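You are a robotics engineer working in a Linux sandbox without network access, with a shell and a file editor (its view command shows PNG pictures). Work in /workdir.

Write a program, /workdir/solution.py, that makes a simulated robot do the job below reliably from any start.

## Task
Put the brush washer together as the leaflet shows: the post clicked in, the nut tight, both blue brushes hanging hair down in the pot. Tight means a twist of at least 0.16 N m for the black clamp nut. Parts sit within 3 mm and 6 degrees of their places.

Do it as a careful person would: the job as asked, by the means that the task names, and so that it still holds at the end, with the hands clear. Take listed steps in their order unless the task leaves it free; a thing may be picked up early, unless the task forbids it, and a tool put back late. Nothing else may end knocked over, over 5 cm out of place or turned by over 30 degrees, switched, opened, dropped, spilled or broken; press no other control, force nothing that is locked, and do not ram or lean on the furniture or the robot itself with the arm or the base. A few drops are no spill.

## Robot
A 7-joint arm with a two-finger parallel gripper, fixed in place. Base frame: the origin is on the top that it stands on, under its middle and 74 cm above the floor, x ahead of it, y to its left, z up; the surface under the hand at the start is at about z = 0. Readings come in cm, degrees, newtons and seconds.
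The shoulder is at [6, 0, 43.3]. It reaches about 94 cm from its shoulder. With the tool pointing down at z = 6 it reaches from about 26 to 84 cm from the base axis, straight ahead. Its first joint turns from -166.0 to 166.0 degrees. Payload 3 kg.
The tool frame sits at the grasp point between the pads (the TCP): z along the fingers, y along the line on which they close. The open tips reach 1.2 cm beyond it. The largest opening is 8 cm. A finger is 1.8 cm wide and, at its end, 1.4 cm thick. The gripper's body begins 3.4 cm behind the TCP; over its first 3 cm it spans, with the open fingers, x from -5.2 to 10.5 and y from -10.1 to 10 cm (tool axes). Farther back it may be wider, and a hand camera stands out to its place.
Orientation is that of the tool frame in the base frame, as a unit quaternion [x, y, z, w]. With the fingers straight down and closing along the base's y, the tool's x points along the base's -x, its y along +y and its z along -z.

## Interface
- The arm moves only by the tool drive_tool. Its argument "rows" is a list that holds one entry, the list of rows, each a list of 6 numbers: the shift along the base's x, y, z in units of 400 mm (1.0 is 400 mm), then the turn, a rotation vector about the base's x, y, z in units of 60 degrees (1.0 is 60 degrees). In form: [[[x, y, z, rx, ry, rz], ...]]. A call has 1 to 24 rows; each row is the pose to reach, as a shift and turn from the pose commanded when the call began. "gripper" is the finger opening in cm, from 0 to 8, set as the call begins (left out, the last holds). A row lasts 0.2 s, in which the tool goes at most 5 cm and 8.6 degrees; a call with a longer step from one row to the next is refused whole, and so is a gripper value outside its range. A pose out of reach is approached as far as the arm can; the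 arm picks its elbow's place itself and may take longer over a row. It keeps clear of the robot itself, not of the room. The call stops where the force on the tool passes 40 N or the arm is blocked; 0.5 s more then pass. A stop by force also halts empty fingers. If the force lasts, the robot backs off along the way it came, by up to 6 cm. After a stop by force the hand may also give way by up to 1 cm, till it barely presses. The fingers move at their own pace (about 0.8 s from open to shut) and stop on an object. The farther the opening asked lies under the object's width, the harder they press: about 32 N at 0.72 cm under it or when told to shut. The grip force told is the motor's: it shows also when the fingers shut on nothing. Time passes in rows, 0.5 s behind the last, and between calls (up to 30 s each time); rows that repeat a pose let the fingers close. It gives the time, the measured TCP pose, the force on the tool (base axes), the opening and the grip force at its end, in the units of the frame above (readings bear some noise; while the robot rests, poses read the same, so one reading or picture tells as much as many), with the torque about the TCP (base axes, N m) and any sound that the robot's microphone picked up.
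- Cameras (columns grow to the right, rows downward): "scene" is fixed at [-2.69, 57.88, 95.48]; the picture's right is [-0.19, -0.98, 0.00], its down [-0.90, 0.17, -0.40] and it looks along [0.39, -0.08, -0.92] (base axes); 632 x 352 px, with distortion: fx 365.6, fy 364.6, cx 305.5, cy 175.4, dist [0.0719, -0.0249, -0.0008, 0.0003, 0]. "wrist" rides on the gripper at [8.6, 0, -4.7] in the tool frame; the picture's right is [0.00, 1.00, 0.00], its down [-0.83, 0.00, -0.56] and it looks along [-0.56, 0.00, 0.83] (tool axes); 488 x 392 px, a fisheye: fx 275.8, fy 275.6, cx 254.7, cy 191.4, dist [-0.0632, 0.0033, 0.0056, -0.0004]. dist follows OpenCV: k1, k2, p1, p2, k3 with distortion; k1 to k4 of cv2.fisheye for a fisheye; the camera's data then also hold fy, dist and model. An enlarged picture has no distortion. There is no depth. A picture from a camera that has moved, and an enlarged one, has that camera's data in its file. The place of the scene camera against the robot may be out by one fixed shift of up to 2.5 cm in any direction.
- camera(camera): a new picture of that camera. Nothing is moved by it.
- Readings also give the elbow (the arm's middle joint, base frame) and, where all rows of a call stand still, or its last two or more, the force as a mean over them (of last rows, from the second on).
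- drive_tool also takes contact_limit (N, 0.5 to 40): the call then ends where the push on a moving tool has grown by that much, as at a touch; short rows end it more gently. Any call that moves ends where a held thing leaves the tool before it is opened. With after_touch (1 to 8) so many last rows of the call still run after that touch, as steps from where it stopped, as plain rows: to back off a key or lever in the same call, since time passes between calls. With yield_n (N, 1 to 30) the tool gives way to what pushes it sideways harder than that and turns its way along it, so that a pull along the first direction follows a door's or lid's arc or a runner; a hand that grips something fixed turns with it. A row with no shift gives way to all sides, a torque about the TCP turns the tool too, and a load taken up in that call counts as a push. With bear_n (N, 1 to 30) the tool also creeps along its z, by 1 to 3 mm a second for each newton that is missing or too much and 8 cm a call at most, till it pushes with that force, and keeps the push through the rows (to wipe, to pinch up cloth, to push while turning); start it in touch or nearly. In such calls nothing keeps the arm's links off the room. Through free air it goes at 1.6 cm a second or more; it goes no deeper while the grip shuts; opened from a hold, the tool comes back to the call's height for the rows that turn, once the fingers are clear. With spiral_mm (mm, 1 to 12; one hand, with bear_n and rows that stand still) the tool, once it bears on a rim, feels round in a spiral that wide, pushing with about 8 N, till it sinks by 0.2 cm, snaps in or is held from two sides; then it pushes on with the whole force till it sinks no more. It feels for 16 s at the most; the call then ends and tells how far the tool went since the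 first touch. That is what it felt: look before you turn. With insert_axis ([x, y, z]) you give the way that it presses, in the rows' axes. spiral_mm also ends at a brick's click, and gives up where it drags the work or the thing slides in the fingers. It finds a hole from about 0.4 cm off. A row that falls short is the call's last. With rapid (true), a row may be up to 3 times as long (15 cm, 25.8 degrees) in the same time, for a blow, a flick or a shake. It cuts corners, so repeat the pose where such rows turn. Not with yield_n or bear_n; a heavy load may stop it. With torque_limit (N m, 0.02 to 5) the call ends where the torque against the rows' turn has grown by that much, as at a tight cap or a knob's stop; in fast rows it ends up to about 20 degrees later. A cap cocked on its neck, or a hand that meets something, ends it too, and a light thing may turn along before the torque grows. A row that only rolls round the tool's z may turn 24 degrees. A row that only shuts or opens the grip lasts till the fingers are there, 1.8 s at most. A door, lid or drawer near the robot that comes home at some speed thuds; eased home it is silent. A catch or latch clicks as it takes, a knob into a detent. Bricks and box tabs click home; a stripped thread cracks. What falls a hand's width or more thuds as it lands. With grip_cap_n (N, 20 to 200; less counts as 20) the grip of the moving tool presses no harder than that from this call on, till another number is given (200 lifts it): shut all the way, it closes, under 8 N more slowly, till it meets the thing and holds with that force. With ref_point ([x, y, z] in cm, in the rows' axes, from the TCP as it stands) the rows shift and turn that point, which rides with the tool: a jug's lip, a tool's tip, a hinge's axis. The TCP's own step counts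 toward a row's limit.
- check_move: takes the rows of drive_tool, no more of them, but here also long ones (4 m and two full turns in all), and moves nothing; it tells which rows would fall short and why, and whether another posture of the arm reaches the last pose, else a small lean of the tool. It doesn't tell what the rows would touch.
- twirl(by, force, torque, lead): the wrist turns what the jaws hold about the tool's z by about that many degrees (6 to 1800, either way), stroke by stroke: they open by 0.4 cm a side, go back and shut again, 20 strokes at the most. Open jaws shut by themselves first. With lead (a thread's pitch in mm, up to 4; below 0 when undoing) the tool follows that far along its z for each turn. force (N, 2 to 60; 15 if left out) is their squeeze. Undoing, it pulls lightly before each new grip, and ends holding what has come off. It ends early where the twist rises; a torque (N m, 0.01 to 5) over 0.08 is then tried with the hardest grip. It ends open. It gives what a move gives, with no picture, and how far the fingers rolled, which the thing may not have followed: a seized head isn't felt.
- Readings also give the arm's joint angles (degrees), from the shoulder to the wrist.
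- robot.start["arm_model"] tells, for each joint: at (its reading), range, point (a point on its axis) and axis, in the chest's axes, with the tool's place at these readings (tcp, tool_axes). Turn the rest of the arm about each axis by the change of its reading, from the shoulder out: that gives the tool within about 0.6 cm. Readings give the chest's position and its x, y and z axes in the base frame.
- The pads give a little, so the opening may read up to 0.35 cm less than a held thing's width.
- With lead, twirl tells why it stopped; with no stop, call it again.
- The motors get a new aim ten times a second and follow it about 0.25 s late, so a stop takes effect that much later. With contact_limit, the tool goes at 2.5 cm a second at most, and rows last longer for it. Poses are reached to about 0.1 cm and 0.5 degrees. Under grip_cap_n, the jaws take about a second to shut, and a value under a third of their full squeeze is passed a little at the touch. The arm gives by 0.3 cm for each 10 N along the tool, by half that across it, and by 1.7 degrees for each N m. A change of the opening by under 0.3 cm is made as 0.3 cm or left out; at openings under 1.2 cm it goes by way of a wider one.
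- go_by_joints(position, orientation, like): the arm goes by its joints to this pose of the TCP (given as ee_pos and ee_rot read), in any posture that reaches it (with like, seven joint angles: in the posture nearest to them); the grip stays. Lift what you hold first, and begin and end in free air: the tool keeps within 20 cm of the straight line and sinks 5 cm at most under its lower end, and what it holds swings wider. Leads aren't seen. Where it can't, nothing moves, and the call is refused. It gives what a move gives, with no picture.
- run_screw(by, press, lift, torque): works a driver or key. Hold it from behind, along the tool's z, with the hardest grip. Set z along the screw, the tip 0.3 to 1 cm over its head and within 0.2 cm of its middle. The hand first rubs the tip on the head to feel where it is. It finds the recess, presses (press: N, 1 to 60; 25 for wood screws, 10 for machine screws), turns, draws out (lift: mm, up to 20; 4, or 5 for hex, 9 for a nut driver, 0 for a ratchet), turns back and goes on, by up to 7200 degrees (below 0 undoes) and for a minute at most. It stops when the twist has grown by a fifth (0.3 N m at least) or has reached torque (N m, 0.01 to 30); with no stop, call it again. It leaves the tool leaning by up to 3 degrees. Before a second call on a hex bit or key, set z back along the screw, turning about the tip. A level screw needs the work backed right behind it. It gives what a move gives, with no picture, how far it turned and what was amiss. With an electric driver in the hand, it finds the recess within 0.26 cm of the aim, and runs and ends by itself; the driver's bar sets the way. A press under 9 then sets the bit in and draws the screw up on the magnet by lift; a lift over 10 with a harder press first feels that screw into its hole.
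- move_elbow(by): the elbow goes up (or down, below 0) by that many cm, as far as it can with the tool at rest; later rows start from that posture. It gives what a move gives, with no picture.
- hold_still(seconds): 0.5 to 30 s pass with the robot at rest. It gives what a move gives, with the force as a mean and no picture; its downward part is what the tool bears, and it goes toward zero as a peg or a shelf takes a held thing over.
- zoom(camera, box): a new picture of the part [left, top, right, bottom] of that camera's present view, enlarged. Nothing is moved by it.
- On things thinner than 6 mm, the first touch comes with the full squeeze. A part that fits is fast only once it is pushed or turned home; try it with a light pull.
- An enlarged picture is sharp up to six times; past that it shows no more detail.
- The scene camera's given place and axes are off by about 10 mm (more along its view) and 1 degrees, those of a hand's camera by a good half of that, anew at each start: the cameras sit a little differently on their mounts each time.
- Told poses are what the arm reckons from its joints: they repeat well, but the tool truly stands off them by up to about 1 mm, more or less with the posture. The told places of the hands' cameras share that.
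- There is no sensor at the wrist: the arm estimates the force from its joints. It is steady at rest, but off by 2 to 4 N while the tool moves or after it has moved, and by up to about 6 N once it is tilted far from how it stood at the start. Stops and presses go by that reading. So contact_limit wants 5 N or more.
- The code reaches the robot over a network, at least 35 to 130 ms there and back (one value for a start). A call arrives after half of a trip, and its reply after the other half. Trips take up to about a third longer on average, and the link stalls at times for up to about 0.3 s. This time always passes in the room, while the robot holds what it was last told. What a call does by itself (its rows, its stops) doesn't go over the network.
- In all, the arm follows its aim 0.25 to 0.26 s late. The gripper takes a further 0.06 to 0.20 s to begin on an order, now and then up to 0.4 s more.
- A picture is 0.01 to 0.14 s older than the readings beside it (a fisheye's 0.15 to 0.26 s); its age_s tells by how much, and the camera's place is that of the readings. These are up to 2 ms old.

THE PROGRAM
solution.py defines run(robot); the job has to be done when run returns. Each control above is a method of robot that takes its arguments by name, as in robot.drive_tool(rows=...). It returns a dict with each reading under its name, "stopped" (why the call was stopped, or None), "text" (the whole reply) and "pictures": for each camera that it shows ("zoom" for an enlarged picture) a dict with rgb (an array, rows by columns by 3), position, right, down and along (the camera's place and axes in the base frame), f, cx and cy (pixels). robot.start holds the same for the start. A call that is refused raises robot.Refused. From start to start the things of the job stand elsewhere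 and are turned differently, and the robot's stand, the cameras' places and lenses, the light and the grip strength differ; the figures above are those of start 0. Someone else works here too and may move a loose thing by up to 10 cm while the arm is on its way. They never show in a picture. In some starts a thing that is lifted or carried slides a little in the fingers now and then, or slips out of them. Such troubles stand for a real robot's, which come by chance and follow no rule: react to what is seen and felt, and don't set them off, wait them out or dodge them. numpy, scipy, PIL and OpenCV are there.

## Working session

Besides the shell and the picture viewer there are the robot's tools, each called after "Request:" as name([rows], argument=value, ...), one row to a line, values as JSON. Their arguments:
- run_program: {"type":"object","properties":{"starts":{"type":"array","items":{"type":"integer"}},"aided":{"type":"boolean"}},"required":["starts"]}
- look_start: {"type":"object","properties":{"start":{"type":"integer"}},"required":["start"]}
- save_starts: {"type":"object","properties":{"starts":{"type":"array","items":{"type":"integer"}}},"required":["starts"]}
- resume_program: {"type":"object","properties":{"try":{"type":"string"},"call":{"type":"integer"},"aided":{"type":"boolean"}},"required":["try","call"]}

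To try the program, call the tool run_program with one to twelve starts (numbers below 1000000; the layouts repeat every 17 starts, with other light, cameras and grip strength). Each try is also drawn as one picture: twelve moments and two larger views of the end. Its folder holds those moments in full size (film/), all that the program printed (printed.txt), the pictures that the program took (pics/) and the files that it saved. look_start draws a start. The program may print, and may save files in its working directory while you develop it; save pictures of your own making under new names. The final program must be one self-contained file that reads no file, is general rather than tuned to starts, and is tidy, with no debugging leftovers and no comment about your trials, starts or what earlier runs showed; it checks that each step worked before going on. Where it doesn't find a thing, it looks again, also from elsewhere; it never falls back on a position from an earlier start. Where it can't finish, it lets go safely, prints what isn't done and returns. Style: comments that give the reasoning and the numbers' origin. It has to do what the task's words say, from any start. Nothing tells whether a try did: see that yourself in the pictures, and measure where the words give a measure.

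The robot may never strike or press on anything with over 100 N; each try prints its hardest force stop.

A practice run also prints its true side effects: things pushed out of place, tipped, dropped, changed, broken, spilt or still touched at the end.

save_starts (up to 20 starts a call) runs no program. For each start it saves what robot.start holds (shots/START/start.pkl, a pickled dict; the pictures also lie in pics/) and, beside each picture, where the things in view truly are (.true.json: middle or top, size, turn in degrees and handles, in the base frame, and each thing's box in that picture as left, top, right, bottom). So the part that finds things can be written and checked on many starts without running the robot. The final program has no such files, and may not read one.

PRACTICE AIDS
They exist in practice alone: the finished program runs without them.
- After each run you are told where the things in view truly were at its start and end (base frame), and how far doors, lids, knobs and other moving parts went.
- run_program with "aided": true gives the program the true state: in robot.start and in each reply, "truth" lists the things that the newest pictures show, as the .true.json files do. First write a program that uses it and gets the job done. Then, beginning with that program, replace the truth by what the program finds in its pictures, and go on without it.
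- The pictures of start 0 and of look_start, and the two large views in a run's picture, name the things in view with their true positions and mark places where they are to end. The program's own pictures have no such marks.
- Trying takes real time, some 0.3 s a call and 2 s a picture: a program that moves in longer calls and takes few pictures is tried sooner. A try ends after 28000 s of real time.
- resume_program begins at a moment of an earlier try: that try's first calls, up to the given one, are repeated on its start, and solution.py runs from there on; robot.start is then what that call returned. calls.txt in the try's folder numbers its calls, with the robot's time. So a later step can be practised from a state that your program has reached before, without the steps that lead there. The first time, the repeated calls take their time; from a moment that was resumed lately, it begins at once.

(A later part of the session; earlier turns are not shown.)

View /workdir/tmp/a.png

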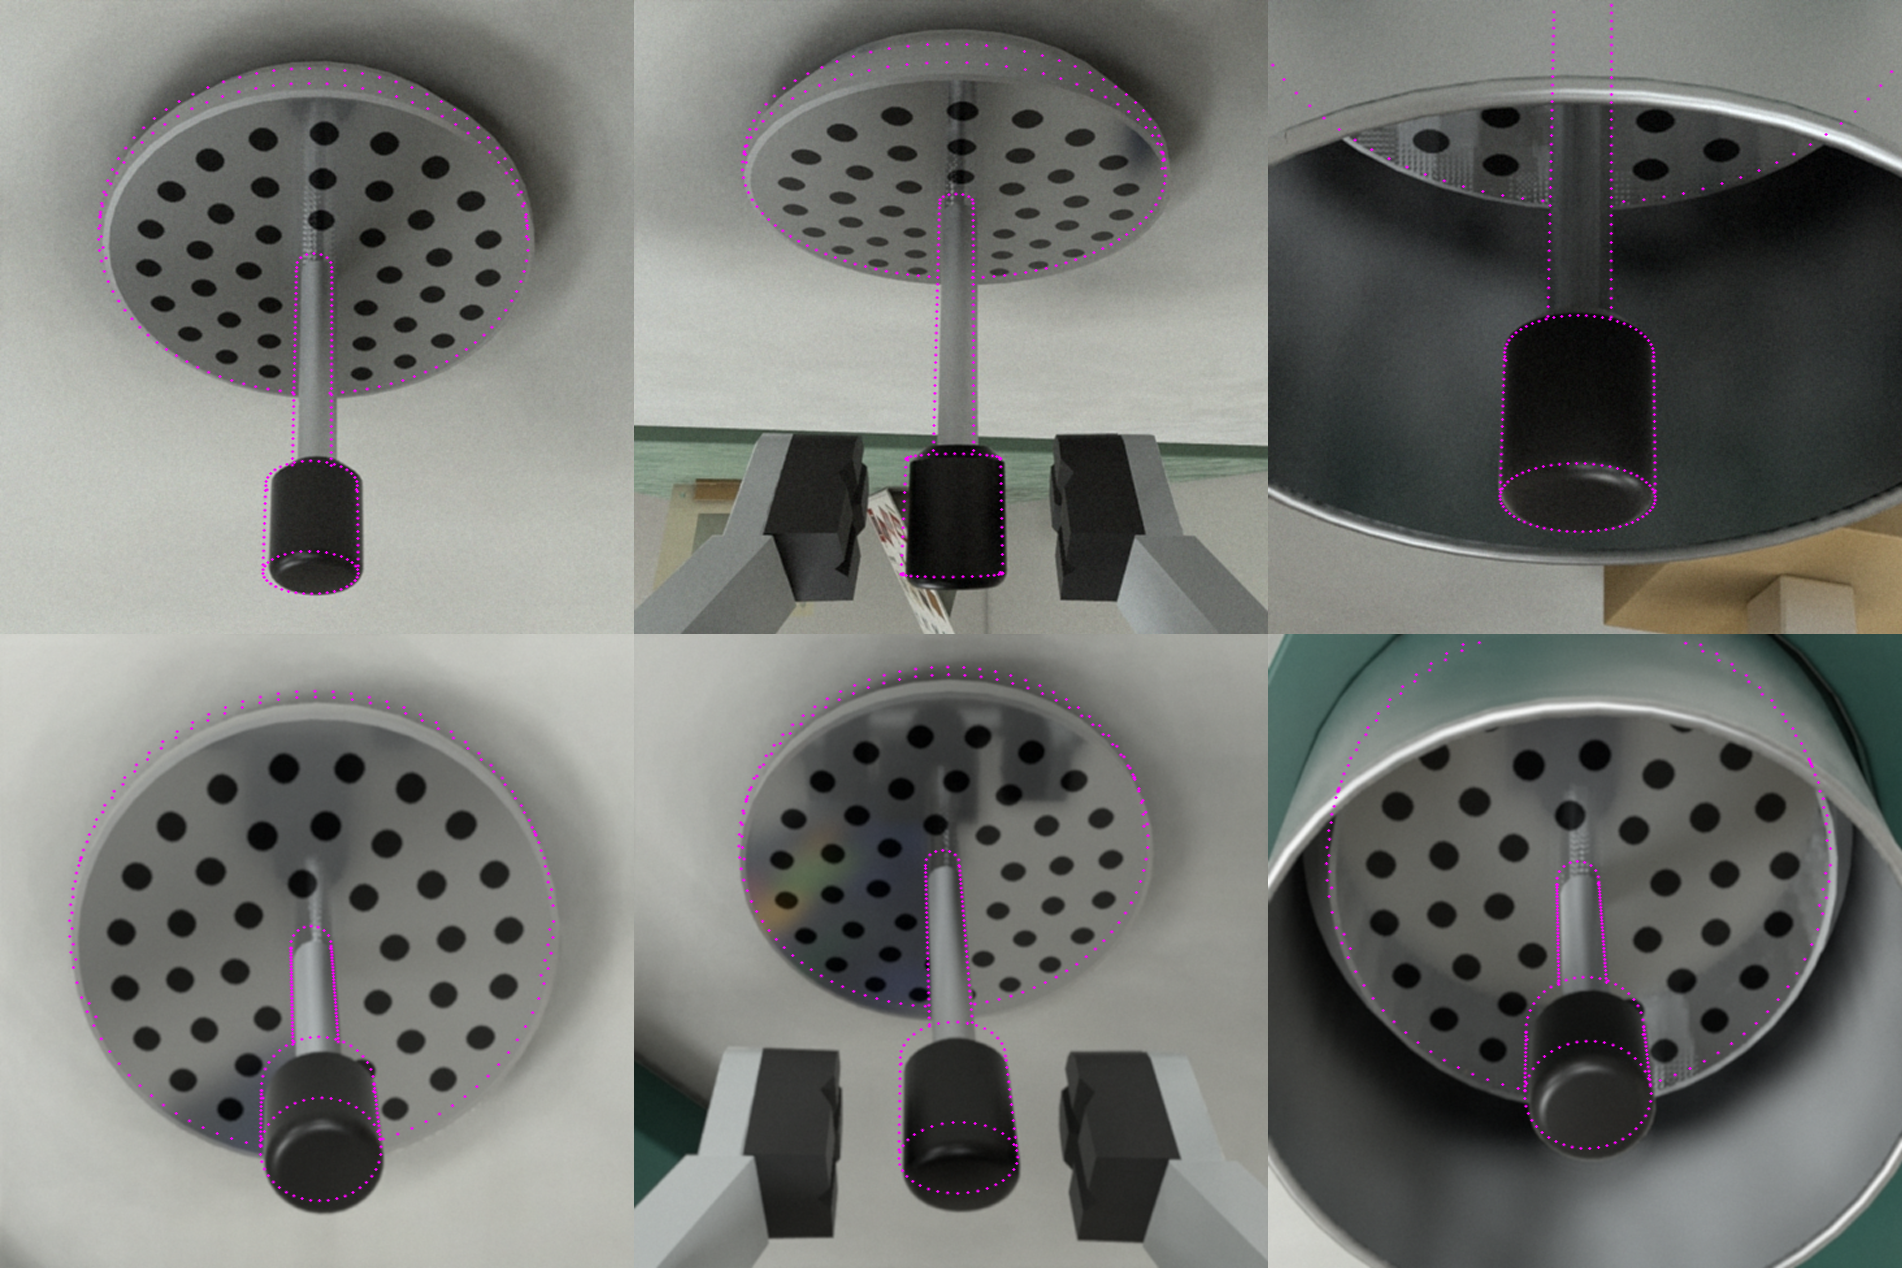

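```bash
cd /workdir && wc -l src/*.py && cat src/00_head.py src/10_parts.py
```

```text
   94 src/00_head.py
  189 src/10_parts.py
  174 src/20_plan.py
   93 src/30_arm.py
  187 src/40_see.py
  126 src/45_find.py
   72 src/50_eye.py
  128 src/60_survey.py
  443 src/70_job.py
 1506 total
"""Puts the brush washer together in the leaflet's order: pot, sieve, post, hanger, nut, brushes.

The hand camera first surveys the table and is calibrated on the foot.  Each part is then measured
just before it is gripped, and again in the fingers above its place, by fitting its known edges to
the pictures.  It is set in under force limits and looked at once more before the next step begins.

Lengths are in cm, forces in N, angles in degrees (joint vectors in radians).  A pose is a 4x4
matrix in the base frame.
"""
import heapq
from functools import cached_property
from typing import NamedTuple

import cv2
import numpy as np
from scipy import ndimage
from scipy.optimize import least_squares
from scipy.spatial.transform import Rotation


class Setback(Exception):
    """A step did not go as planned; it may be tried again after a fresh look."""


# ---------------------------------------------------------------- poses

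UP = np.array([0.0, 0.0, 1.0])


def shift(x=0.0, y=0.0, z=0.0):
    pose = np.eye(4)
    pose[:3, 3] = x, y, z
    return pose


def turn(x=0.0, y=0.0, z=0.0):
    """The pose that turns by this rotation vector."""
    pose = np.eye(4)
    pose[:3, :3] = cv2.Rodrigues(np.radians([x, y, z], dtype=float))[0]
    return pose


def inverse(pose):
    return np.linalg.inv(pose)


def carry(pose, points):
    """Points given in the frame of the pose, in the frame that the pose is given in."""
    return np.asarray(points, float) @ pose[:3, :3].T + pose[:3, 3]


def unit(vectors):
    return vectors / np.maximum(np.linalg.norm(vectors, axis=-1, keepdims=True), 1e-12)


def evenly(items, most):
    return items[np.linspace(0, len(items), min(most, len(items)), endpoint=False).astype(int)]


def heading(pose):
    return np.degrees(np.arctan2(pose[1, 0], pose[0, 0]))


def tilt(pose):
    return np.degrees(np.arccos(np.clip(pose[2, 2], -1, 1)))


def gap(a, b):
    return np.linalg.norm(a[:3, 3] - b[:3, 3])


def raised(pose, height):
    return shift(z=height) @ pose


def backed(tool, distance):
    """The tool pose drawn back along its fingers."""
    return tool @ shift(z=-distance)


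def rotation_vectors(matrices):
    """Rotation vectors (radians) of a stack of rotation matrices."""
    m = matrices
    axis = np.stack([m[..., 2, 1] - m[..., 1, 2], m[..., 0, 2] - m[..., 2, 0],
                     m[..., 1, 0] - m[..., 0, 1]], -1)
    angle = np.arctan2(np.linalg.norm(axis, axis=-1), np.trace(m, axis1=-2, axis2=-1) - 1)
    return unit(axis) * angle[..., None]


def fingers_down(yaw=0.0, lean=0.0):
    """Tool turned so that its camera side heads to yaw; a positive lean lifts the camera side."""
    return turn(z=yaw) @ turn(x=180) @ turn(y=lean)


# ---------------------------------------------------------------- shapes

def beyond(a, b):
    """Signed distance from a corner, given the signed distances from its two square faces."""
    return np.hypot(np.maximum(a, 0), np.maximum(b, 0)) + np.minimum(np.maximum(a, b), 0)


def along_lines(lines, spacing):
    """Points spread along straight lines, and the lines' direction at each."""
    points, ways = [], []
    for a, b in np.array(lines, float):
        count = int(np.clip(np.linalg.norm(b - a) / spacing, 1, 40))
        points.append(a + (b - a) * ((np.arange(count)[:, None] + 1) / (count + 1)))
        ways.append(np.tile(unit(b - a), (count, 1)))
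    return np.concatenate(points), np.concatenate(ways)


class Prism:
    """An upright convex solid between two heights.  One of no height is a hole's rim on a face."""

    def __init__(self, outline, bottom, top, colour=None):
        self.corners, self.bottom, self.top, self.colour = np.array(outline, float), bottom, top, colour
        normals = unit((np.roll(self.corners, -1, 0) - self.corners)[:, ::-1] * (1, -1))
        self.normals = np.r_[np.c_[normals, np.zeros(len(normals))], [UP, -UP]]
        self.offsets = np.r_[(normals * self.corners).sum(1), top, -bottom]

    def beside(self, points):
        return (points @ self.normals[:-2].T - self.offsets[:-2]).max(-1)

    def distance(self, points):
        return beyond(self.beside(points), np.maximum(self.bottom - points[..., 2], points[..., 2] - self.top))

    def edges(self, eye, spacing):
        rims = [np.c_[self.corners, np.full(len(self.corners), z)] for z in sorted({self.bottom, self.top})]
        lines = [line for rim in rims for line in zip(rim, np.roll(rim, -1, 0))]
        return along_lines(lines + (list(zip(*rims)) if len(rims) > 1 else []), spacing)

    def hides(self, points, eye):
        """Whether the line from each point to the eye passes through it, not just along its skin."""
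        slope = (eye - points) @ self.normals.T + 1e-9
        crossing = (self.offsets - 0.02 - points @ self.normals.T) / slope
        return np.where(slope < 0, crossing, 0).max(1).clip(0) < np.where(slope > 0, crossing, 1).min(1).clip(max=1)


def box(half_x, half_y, bottom, top, colour=None, x=0.0, y=0.0):
    return Prism([(x + a * half_x, y + b * half_y) for a, b in ((-1, -1), (1, -1), (1, 1), (-1, 1))],
                 bottom, top, colour)


class Rod(Prism):
    """A round upright solid.  One that runs on smoothly to a given radius at its top shows no rims."""

    def __init__(self, radius, bottom, top, colour=None, x=0.0, y=0.0, to=None):
        self.centre, self.radii = np.array([x, y, 0.0]), (radius, to or radius)
        self.smooth = to is not None
        super().__init__(self.ring(np.arange(16) * np.pi / 8, min(self.radii), 0)[:, :2], bottom, top, colour)

    def ring(self, angles, radius, z):
        return self.centre + np.c_[radius * np.cos(angles), radius * np.sin(angles), np.full(len(angles), z)]

    def beside(self, points):
        return np.hypot(points[..., 0] - self.centre[0], points[..., 1] - self.centre[1]) - max(self.radii)

    def edges(self, eye, spacing):
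        found, ends = [np.zeros((2, 0, 3))], list(zip(self.radii, (self.bottom, self.top)))
        for radius, z in () if self.smooth else dict.fromkeys(ends):
            angles = np.linspace(0, 2 * np.pi, int(np.clip(2 * np.pi * radius / spacing, 4, 90)), endpoint=False)
            found.append((self.ring(angles, radius, z), np.c_[-np.sin(angles), np.cos(angles), 0 * angles]))
        x, y, z = eye - self.centre
        if self.top > self.bottom:
            # Its sides show where a line from the eye just touches it, as wide as it is at the eye's height.
            wide = self.radii[0] + (self.radii[1] - self.radii[0]) * (z - self.bottom) / (self.top - self.bottom)
            if abs(wide) < np.hypot(x, y):
                angles = np.arctan2(y, x) + np.arccos(wide / np.hypot(x, y)) * np.array([-1, 1])
                found.append(along_lines(list(zip(*(self.ring(angles, *end) for end in ends))), spacing))
        return tuple(np.concatenate(each) for each in zip(*found))


def rim(radius, z, colour=None, x=0.0, y=0.0):
    return Rod(radius, z, z, colour, x, y)


class Cup(Rod):
    """A rod that is open at its top, so that what is in it shows through its mouth."""

    def hides(self, points, eye):
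        mouth = points + (eye - points) * ((self.top - points[:, 2:]) / (eye[2] - points[:, 2:] + 1e-9))
        return super().hides(points, eye) & (np.maximum(self.beside(points), self.beside(mouth)) > 0)


# ---------------------------------------------------------------- the parts
# Sizes were measured in close-up pictures.  The parts' own frames have z up as assembled, and:
#   foot    origin under its middle, x towards the round recess
#   pot, sieve, nut    origin under their middle
#   post    origin at the shoulder that sits on the foot
#   hanger  origin under its square hole, x towards the brush holes
#   brush   origin at the collar's face that rests on the hanger
#   page    origin at the middle of its lower edge, y up the page

FOOT_TOP, SOCKET_X, RECESS_X, RECESS_FLOOR = 1.8, -5.49, 2.5, 1.0
POT_FLOOR = 0.4
POST_SHOULDER, POST_TOP, POST_BOTTOM, BLOCK_TOP = 10.0, 12.0, -1.4, 2.0
HANGER_TOP, HOLES = 1.0, ((8.0, -2.0), (8.0, 2.0))
NUT_TOP, PITCH = 1.3, 0.1
BRUSH_ON_REST, REST_FLOOR = 1.6, 0.4

SOLIDS = {
    "foot": [box(7.8, 5.2, 0, FOOT_TOP, "green"), rim(4.3, FOOT_TOP, x=RECESS_X),
             box(0.71, 0.71, FOOT_TOP, FOOT_TOP, x=SOCKET_X)],
    "pot": [Cup(4.2, 0.04, 6.04, "grey"), rim(4.09, 6.04), rim(4.09, POT_FLOOR)],
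    "sieve": [Rod(2.5, 0, 0.85), Rod(3.6, 0.85, 1.15), Rod(0.3, 1.15, 5.5), Rod(0.7, 5.5, 7.0, "black")],
    "post": [box(0.6, 0.6, POST_BOTTOM, 0), box(0.8, 0.8, 0, POST_SHOULDER),
             box(0.5, 0.5, POST_SHOULDER, 10.7), Rod(0.3, 10.9, POST_TOP)],
    "block": [box(3, 3, 0, BLOCK_TOP, "wood")],
    "hanger": [Prism([(-1.3, -1.3), (6.5, -3.2), (9.4, -3.2), (9.4, 3.2), (6.5, 3.2), (-1.3, 1.3)],
                     0, HANGER_TOP, "red"), box(0.53, 0.53, HANGER_TOP, HANGER_TOP),
               *(rim(0.48, HANGER_TOP, x=x, y=y) for x, y in HOLES)],
    "nut": [Rod(0.7, 0, 0.45), rim(1.38, 0.45), Rod(1.38, 0.45, NUT_TOP, to=1.33), rim(1.33, NUT_TOP, "black"),
            rim(0.32, NUT_TOP)],
    "brush": [Rod(0.375, -3.8, 0, "blue"), rim(0.685, 0), Rod(0.685, 0, 2.3, "black", to=0.685),
              Rod(0.685, 2.3, 3.0, to=0.42), rim(0.42, 3.0), Rod(0.375, 3.0, 4.9, "blue", to=0.375),
              Rod(0.375, 4.9, 8.37, "blue", to=0.205), rim(0.205, 8.37), Rod(0.315, -6.0, -3.8, to=0.375),
              rim(0.315, -6.0), Rod(0.36, -6.75, -6.0, "brown", to=0.315), Rod(0.03, -8.45, -6.75, "brown", to=0.36)],
    "rest": [box(3.9, 4.3, 0, REST_FLOOR), box(3.9, 0.5, 0, 1.3, y=-3.8), box(3.9, 0.5, 0, 1.3, y=3.8)],
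    # The plate that the robot is bolted to, above the table; the arm's base and trunk; the camera's pole.
    "robot": [box(18, 17.6, 6.5, 10.2, x=-3, y=4.3), box(11.5, 9.5, 0, 24, x=1.5), Rod(7.5, 24, 45, x=6),
              Rod(3.2, 10, 120, x=-16.1, y=17.2)],
    "wall": [box(300, 10, 0, 200, y=10)],
    "skirting": [box(70, 0.1, 0, 0)],
    # Until the parts are found, anything as tall as the post in its block may stand anywhere.
    "unknown": [box(200, 200, 0, BLOCK_TOP + POST_TOP)],
    # The leaflet's page with its largest drawings, and the folded card that bears it.
    "page": [Prism([(6.6, 3.2), (12.2, 2.2), (12.2, 6.4), (6.6, 5.4)], 0, 0, "red"),
             box(5.1, 3.4, 0, 0, x=10.1, y=4.3), box(21, 14.85, 0, 0, y=14.85), box(20.3, 4.4, 0, 0, y=13.7),
             Prism([(-18.9, 21.4), (-12.2, 19.9), (-10.3, 22.3), (-16.8, 24.0)], 0, 0, "green"),
             box(1.2, 0.4, 0, 0, "red", -15.0, 15.6), box(1.3, 0.4, 0, 0, "red", -10.8, 6.0),
             box(0.8, 0.5, 0, 0, "green", 5.9, 1.6), box(0.8, 0.5, 0, 0, "green", 5.9, 7.0)],
    "leaflet": [Prism([(0, 0), (19.3, 0), (13.4, 26.5)], -21, 21)],
}
PAGE_SLOPE = turn(x=63.2)
LEAFLET_OF_PAGE = inverse(PAGE_SLOPE) @ turn(z=90) @ turn(x=90)

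# Where the parts belong, in the foot's frame.
SEAT = {"pot": shift(RECESS_X, 0, RECESS_FLOOR),
        "sieve": shift(RECESS_X, 0, RECESS_FLOOR + POT_FLOOR),
        "post": shift(SOCKET_X, 0, FOOT_TOP),
        "hanger": shift(SOCKET_X, 0, FOOT_TOP + POST_SHOULDER),
        "nut": shift(SOCKET_X, 0, FOOT_TOP + POST_SHOULDER + HANGER_TOP)}


def kind(name):
    """'brush 1' and 'brush 2' are both of the kind 'brush'."""
    return name.split()[0]


def bodies(name):
    """The solids of a thing, without the rims drawn on them."""
    return [solid for solid in SOLIDS[kind(name)] if solid.top > solid.bottom]


def load_of(held):
    """Balls (x, y, z, radius) along the edges of a held part, to keep it clear of things."""
    points = [carry(hold, Prism.edges(solid, UP, 1.0)[0]) for name, hold in held.items() for solid in bodies(name)]
    points = evenly(np.concatenate([np.zeros((0, 3)), *points]), 70)
    return np.c_[points, np.full(len(points), 0.1)]


class World(dict):
    """The last seen pose of each thing, by name."""

    def __init__(self):
        super().__init__(robot=np.eye(4))
        self.table = 0.0

    def but(self, *names):
        """The things that may hide the named ones."""
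        return {name: pose for name, pose in self.items() if name not in (*names, "unknown", "wall", "rest")}

    def distance(self, points, skip=()):
        """How far each point is from the nearest thing; negative inside one."""
        nearest = np.full(points.shape[:-1], 99.0) if "table" in skip else points[..., 2] - self.table
        for name, pose in self.items():
            if name not in skip:
                local = carry(inverse(pose), points)
                for solid in bodies(name):
                    nearest = np.minimum(nearest, solid.distance(local))
        return nearest
```

```bash
cd /workdir && cat src/20_plan.py src/30_arm.py
```

```text
# ---------------------------------------------------------------- the arm's shape, postures and paths

FINGER_REACH, FINGER_HALF = 1.2, 0.9     # the tips beyond the TCP, and half a finger's width

# The hand as balls in the tool frame: body, the block on its back, camera and stalk, flange, wrist.
HAND_BALLS = np.array(
    [(x, y, -4.4, 1.0) for x in (-2, 0, 2) for y in np.linspace(-9.1, 9.1, 11)]
    + [(0, y, z, 3.1) for y in (-7.2, -3.6, 0, 3.6, 7.2) for z in (-6.8, -11.0)]
    + [(-4.2, y, z, 1.0) for y in (-1.2, 1.2) for z in (-4.6, -7.2)]
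    + [(9.0, 0, -5.3, 2.1), (6.3, 0, -6.8, 1.2), (4.0, 0, -7.8, 1.2)]
    + [(0, 0, -13.7, 5.0), (0, 0, -19.5, 5.5), (0, 0, -23.5, 5.5)])
HAND_MARGIN, ARM_MARGIN = 0.5, 1.5       # least room; the elbow's place is less certain than the hand's


def finger_balls(opening):
    half = opening / 2
    one = [(x, half + y, z, 0.45) for x in (-0.5, 0.5) for y in (0.45, 0.95) for z in (0.75, -0.3)]
    one = np.array(one + [(0, half + 1.4, -1.5, 0.9), (0, half + 1.9, -2.8, 0.9)])
    return np.r_[one, one * (1, -1, 1, 1)]


class Planner:
    """Kinematics from the arm's model, and the choice of postures and paths that keep clear."""

    def __init__(self, start, world):
        model, axes = start["arm_model"], np.array(start["chest axes"])
        self.world = world
        self.zero = np.radians(model["at"])
        self.low, self.high = np.radians(model["range"]).T
        self.points = np.array(model["point"]) @ axes + start["chest position"]
        self.axes = unit(np.array(model["axis"]) @ axes)
        self.cross = np.cross(np.eye(3), self.axes[:, None])
        self.tool = shift(*(np.array(model["tcp"]) @ axes + start["chest position"]))
        self.tool[:3, :3] = Rotation.from_matrix((np.array(model["tool_axes"]) @ axes).T).as_matrix()
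        self.shoulder = self.points[1]
        self.random = np.random.default_rng(0)

    def forward(self, joints):
        """Tool poses, and each joint's point and axis, for a stack of postures."""
        count = len(joints)
        pose = np.tile(np.eye(4), (count, 1, 1))
        points, axes = np.zeros((2, count, 7, 3))
        for j, (point, axis, cross) in enumerate(zip(self.points, self.axes, self.cross)):
            points[:, j] = pose[:, :3, :3] @ point + pose[:, :3, 3]
            axes[:, j] = pose[:, :3, :3] @ axis
            angle = (joints[:, j] - self.zero[j])[:, None, None]
            pose[:, :3, :3] = pose[:, :3, :3] @ (np.eye(3) + np.sin(angle) * cross
                                                 + (1 - np.cos(angle)) * (cross @ cross))
            pose[:, :3, 3] = points[:, j] - pose[:, :3, :3] @ point
        return pose @ self.tool, points, axes

    def solve(self, poses, joints, rounds=45, relax=1.0):
        """Damped least-squares postures for the poses, and whether each is reached.

        With relax, the spare freedom draws the joints off their ends and the elbow upright."""
        arm = 30.0                       # cm that count as much as one radian
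        middle, half = (self.low + self.high) / 2, (self.high - self.low) / 2
        for count in range(rounds + 1):
            now, points, axes = self.forward(joints)
            error = np.c_[(poses[:, :3, 3] - now[:, :3, 3]) / arm,
                          rotation_vectors(poses[:, :3, :3] @ now[:, :3, :3].swapaxes(1, 2))]
            if count == rounds:
                return joints, np.linalg.norm(error, axis=1) * arm < 0.1
            columns = np.concatenate([np.cross(axes, now[:, None, :3, 3] - points) / arm, axes], 2)
            jacobian = columns.swapaxes(1, 2)
            drift = -0.3 * ((joints - middle) / half) ** 9
            drift[:, 2] -= 0.05 * joints[:, 2]
            drift *= relax * (count < rounds - 8)
            wanted = error[..., None] - jacobian @ drift[..., None]
            step = drift + (columns @ np.linalg.solve(jacobian @ columns + 1e-3 * np.eye(6), wanted))[..., 0]
            step /= np.maximum(np.abs(step).max(1, keepdims=True) / 0.4, 1)
            joints = np.clip(joints + step, self.low + 0.04, self.high - 0.04)

    def room(self, poses, balls, skip=()):
        """The least distance between the things and balls that ride on each of the poses."""
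        centres = balls[:, :3] @ poses[:, :3, :3].swapaxes(1, 2) + poses[:, None, :3, 3]
        return (self.world.distance(centres, skip) - balls[:, 3]).min(1)

    def arm_room(self, points, axes):
        """The same for elbow, forearm and wrist, whose strut lies to one side of the sixth joint."""
        elbow, wrist, along, side = points[:, 3], points[:, 4], axes[:, 4], axes[:, 5]
        centres = np.stack([elbow, wrist - 30 * along, wrist - 22 * along, wrist - 14 * along + 7 * side,
                            wrist - 7 * along + 8 * side, wrist + 7 * side, wrist], 1)
        return (self.world.distance(centres) - (8, 6.5, 6, 4.5, 4.5, 5.5, 6)).min(1)

    def strain(self, joints):
        """A cost for postures near a joint's end, near the stretched arm or with the elbow swung out."""
        spare = np.degrees(np.minimum(joints - self.low, self.high - joints))
        stretch = np.maximum(60 - np.degrees(joints[:, 3]), 0)       # the arm is straight at 27
        return ((np.maximum(15 - spare, 0) / 7) ** 2).sum(1) + (stretch / 11) ** 2 \
            + 0.4 * np.abs(joints[:, 2]) + 0.2 * np.abs(joints[:, 4])

    def rate(self, moves, joints, opening, skip=(), load=np.zeros((0, 4))):
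        """Costs (inf where it can't be done) and first postures of moves, each a run of tool poses.

        The fingers, and a load, may touch the things named in skip."""
        moves = np.array(moves)
        count, steps = moves.shape[:2]
        flat = moves.reshape(-1, 4, 4)
        room = self.room(flat, HAND_BALLS) - HAND_MARGIN
        fingers = self.room(flat, np.r_[finger_balls(opening), load], (*skip, "table"))
        room = np.minimum(room, np.where(fingers > 0, 1.5 + fingers, -1)).reshape(count, steps).min(1)
        costs, postures = np.full(count, np.inf), np.zeros((count, 7))
        free = np.flatnonzero(room > 0)
        if not len(free):
            return costs, postures

        # Seeds: the wrist straight or rolled to either side, the last joint at either side of its middle.
        seeds = np.array([(0, 0.3, 0, 2.1, roll, 0.6 + 0.3 * abs(roll), last)
                          for roll in (0, 1.3, -1.3) for last in (-2.4, -0.8, 0.8)])
        index = np.repeat(free, len(seeds))
        trial = np.tile(seeds, (len(free), 1))
        wrist = moves[index, -1, :3, 3] - 20 * moves[index, -1, :3, 2] - self.shoulder
        trial[:, 0] = np.arctan2(wrist[:, 1], wrist[:, 0])
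        trial, reached = self.solve(moves[index, steps // 2], trial)
        index, trial = index[reached], trial[reached]
        if not len(index):
            return costs, postures
        first, reached = self.solve(moves[index, 0], trial, 15, 0)
        trial, strain, least = first, 0, room[index]
        for step in range(steps):
            trial, there = self.solve(moves[index, step], trial, 10, 0)
            reached &= there
            strain = np.maximum(strain, self.strain(trial))
            least = np.minimum(least, self.arm_room(*self.forward(trial)[1:]) - ARM_MARGIN)
        cost = strain + 0.5 * np.maximum(3 - least, 0) ** 2 + 0.15 * np.abs(first - joints).sum(1)
        for i in np.flatnonzero(reached & (least > 0)):
            if cost[i] < costs[index[i]]:
                costs[index[i]], postures[index[i]] = cost[i], first[i]
        return costs, postures

    def path(self, start, goal, balls):
        """Postures from start to goal between which the joints can run evenly without touching."""
        def room(joints):
            poses, points, axes = self.forward(joints)
            return np.minimum(self.room(poses, balls), self.arm_room(points, axes) - 1), poses

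        ends = np.array([start, goal])
        end_room, end_poses = room(ends)

        def clear(a, b, margin):
            # The margin wanted on the way narrows to what there is at the two ends.
            joints = np.linspace(a, b, int(np.abs(a - b).max() / 0.03) + 3)
            found, poses = room(joints)
            away = np.linalg.norm(poses[:, None, :3, 3] - end_poses[:, :3, 3], axis=2)
            return (found >= np.minimum(margin, (end_room - 0.2 * np.abs(end_room) - 0.1 + 0.15 * away).min(1))).all()

        # Stations on the way: both ends lifted, and postures with the hand high and drawn in.
        lifts = np.array([raised(pose, height) for pose in end_poses for height in (6, 13, 22)])
        lifted, reached = self.solve(lifts, np.repeat(ends, 3, 0), 20, 0)
        mix = self.random.random((45, 1))
        loose = start * mix + goal * (1 - mix) + self.random.normal(0, 0.25, (45, 7))
        loose[:, 1] -= self.random.uniform(0.1, 0.8, 45)
        own = np.repeat(ends, 4, 0)
        own[:, 1] -= np.tile((0.1, 0.2, 0.35, 0.55), 2)
        stations = np.clip(np.r_[lifted[reached], own, loose], self.low + 0.1, self.high - 0.1)
        nodes = np.r_[ends, stations[room(stations)[0] > 3]]
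        lengths = np.linalg.norm((nodes[:, None] - nodes) * (1.5, 1.5, 1, 1, 0.6, 0.6, 0.3), axis=2)
        for margin in (4.0, 2.0):
            queue, done = [(0.0, 0.0, [0])], set()
            while queue:
                _, length, route = heapq.heappop(queue)
                here = route[-1]
                if here in done or (len(route) > 1 and not clear(nodes[route[-2]], nodes[here], margin)):
                    continue
                if here == 1:
                    return nodes[route]
                done.add(here)
                for other in set(range(len(nodes))) - done:
                    further = length + lengths[here, other] + 0.1
                    heapq.heappush(queue, (further + lengths[other, 1], further, route + [other]))
        raise Setback("no clear way for the arm")


# ---------------------------------------------------------------- moving

class Arm:
    """Moves the robot and keeps track of its last readings and of the pose last commanded."""

    def __init__(self, robot, planner):
        self.robot, self.planner = robot, planner
        self.opening = 8.0
        self.held = {}                   # the held part's pose in the tool frame, by its name
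        self.heard = ""
        self.note(robot.start)
        self.aim = self.pose

    def note(self, reply):
        self.reply = reply
        self.pose = shift(*reply["ee_pos"])
        self.pose[:3, :3] = Rotation.from_quat(reply["ee_rot"]).as_matrix()
        self.joints = np.radians(reply["joint angles"])
        self.width = reply["width"]
        self.force = np.array(reply.get("mean force", reply["wrist_force"]))
        self.heard += " " + str(reply.get("heard", ""))
        # The thinnest grip, on the pot's wall, still reads 0.3 cm.
        if self.held and (self.width < 0.15 or "left the tool" in str(reply["stopped"])):
            self.aim = self.pose
            raise Setback(f"the {self.held.popitem()[0]} slipped out of the fingers")
        return reply

    def holding(self, tool):
        """Where the held part is, by its name, if the tool is at that pose."""
        return {name: tool @ hold for name, hold in self.held.items()}

    @property
    def load(self):
        return load_of(self.held)

    def rows_to(self, goal, fractions):
        move = (goal[:3, 3] - self.aim[:3, 3]) / 40
        spin = np.degrees(rotation_vectors(goal[:3, :3] @ self.aim[:3, :3].T)) / 60
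        return [[(np.r_[move, spin] * fraction).tolist() for fraction in fractions]]

    def line(self, goal, step=3.0, rest=0, **options):
        """Goes straight to the pose, step cm a row, and rests there; False if it was stopped."""
        while True:
            angle = np.degrees(np.linalg.norm(rotation_vectors(goal[:3, :3] @ self.aim[:3, :3].T)))
            count = max(int(np.ceil(max(gap(goal, self.aim) / step, angle / 6))), 1)
            now = min(count, 24 - rest)
            fractions = [(i + 1) / count for i in range(now)] + [1.0] * (rest if now == count else 0)
            rows = self.rows_to(goal, fractions)
            if self.note(self.robot.drive_tool(rows=rows, **options))["stopped"]:
                self.aim = self.pose
                return False
            if now == count:
                self.aim = goal
                return True
            last = np.array(rows[0][-1])
            position = self.aim[:3, 3] + 40 * last[:3]
            self.aim = turn(*(60 * last[3:])) @ self.aim
            self.aim[:3, 3] = position

    def grip(self, opening, **options):
        self.opening = opening
        self.note(self.robot.drive_tool(rows=[[[0.0] * 6]], gripper=opening, **options))
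        return self.width

    def travel(self, goal, posture):
        """Goes to the pose, in that posture, by a path that keeps clear of everything known."""
        route = self.planner.path(self.joints, posture, np.r_[HAND_BALLS, finger_balls(self.width), self.load])
        # Short legs keep the robot's own joint motion near the one that was checked.
        legs = np.concatenate([np.linspace(a, b, int(np.abs((b - a) * (1, 1, 1, 1, 1, 1, 0.5)).max() / 0.8) + 2)[1:]
                               for a, b in zip(route, route[1:])])
        poses = self.planner.forward(legs)[0]
        poses[-1] = goal
        for pose, joints in zip(poses, legs):
            try:
                reply = self.robot.go_by_joints(
                    position=pose[:3, 3].tolist(), like=np.degrees(joints).tolist(),
                    orientation=Rotation.from_matrix(pose[:3, :3]).as_quat().tolist())
            except self.robot.Refused as refusal:
                raise Setback(f"the arm refused its way ({refusal})")
            self.note(reply)
            self.aim = self.pose if reply["stopped"] else pose
            if reply["stopped"] or gap(self.pose, pose) > 1:
                raise Setback(f"the arm was stopped on its way ({reply['stopped']})")

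    def go(self, moves, skip=()):
        """Travels to the beginning of the best of the moves; tells which, or None if none can be made."""
        costs, postures = self.planner.rate(moves, self.joints, self.width, skip, self.load)
        if np.isinf(costs.min()):
            return None
        self.travel(moves[costs.argmin()][0], postures[costs.argmin()])
        return costs.argmin()
```

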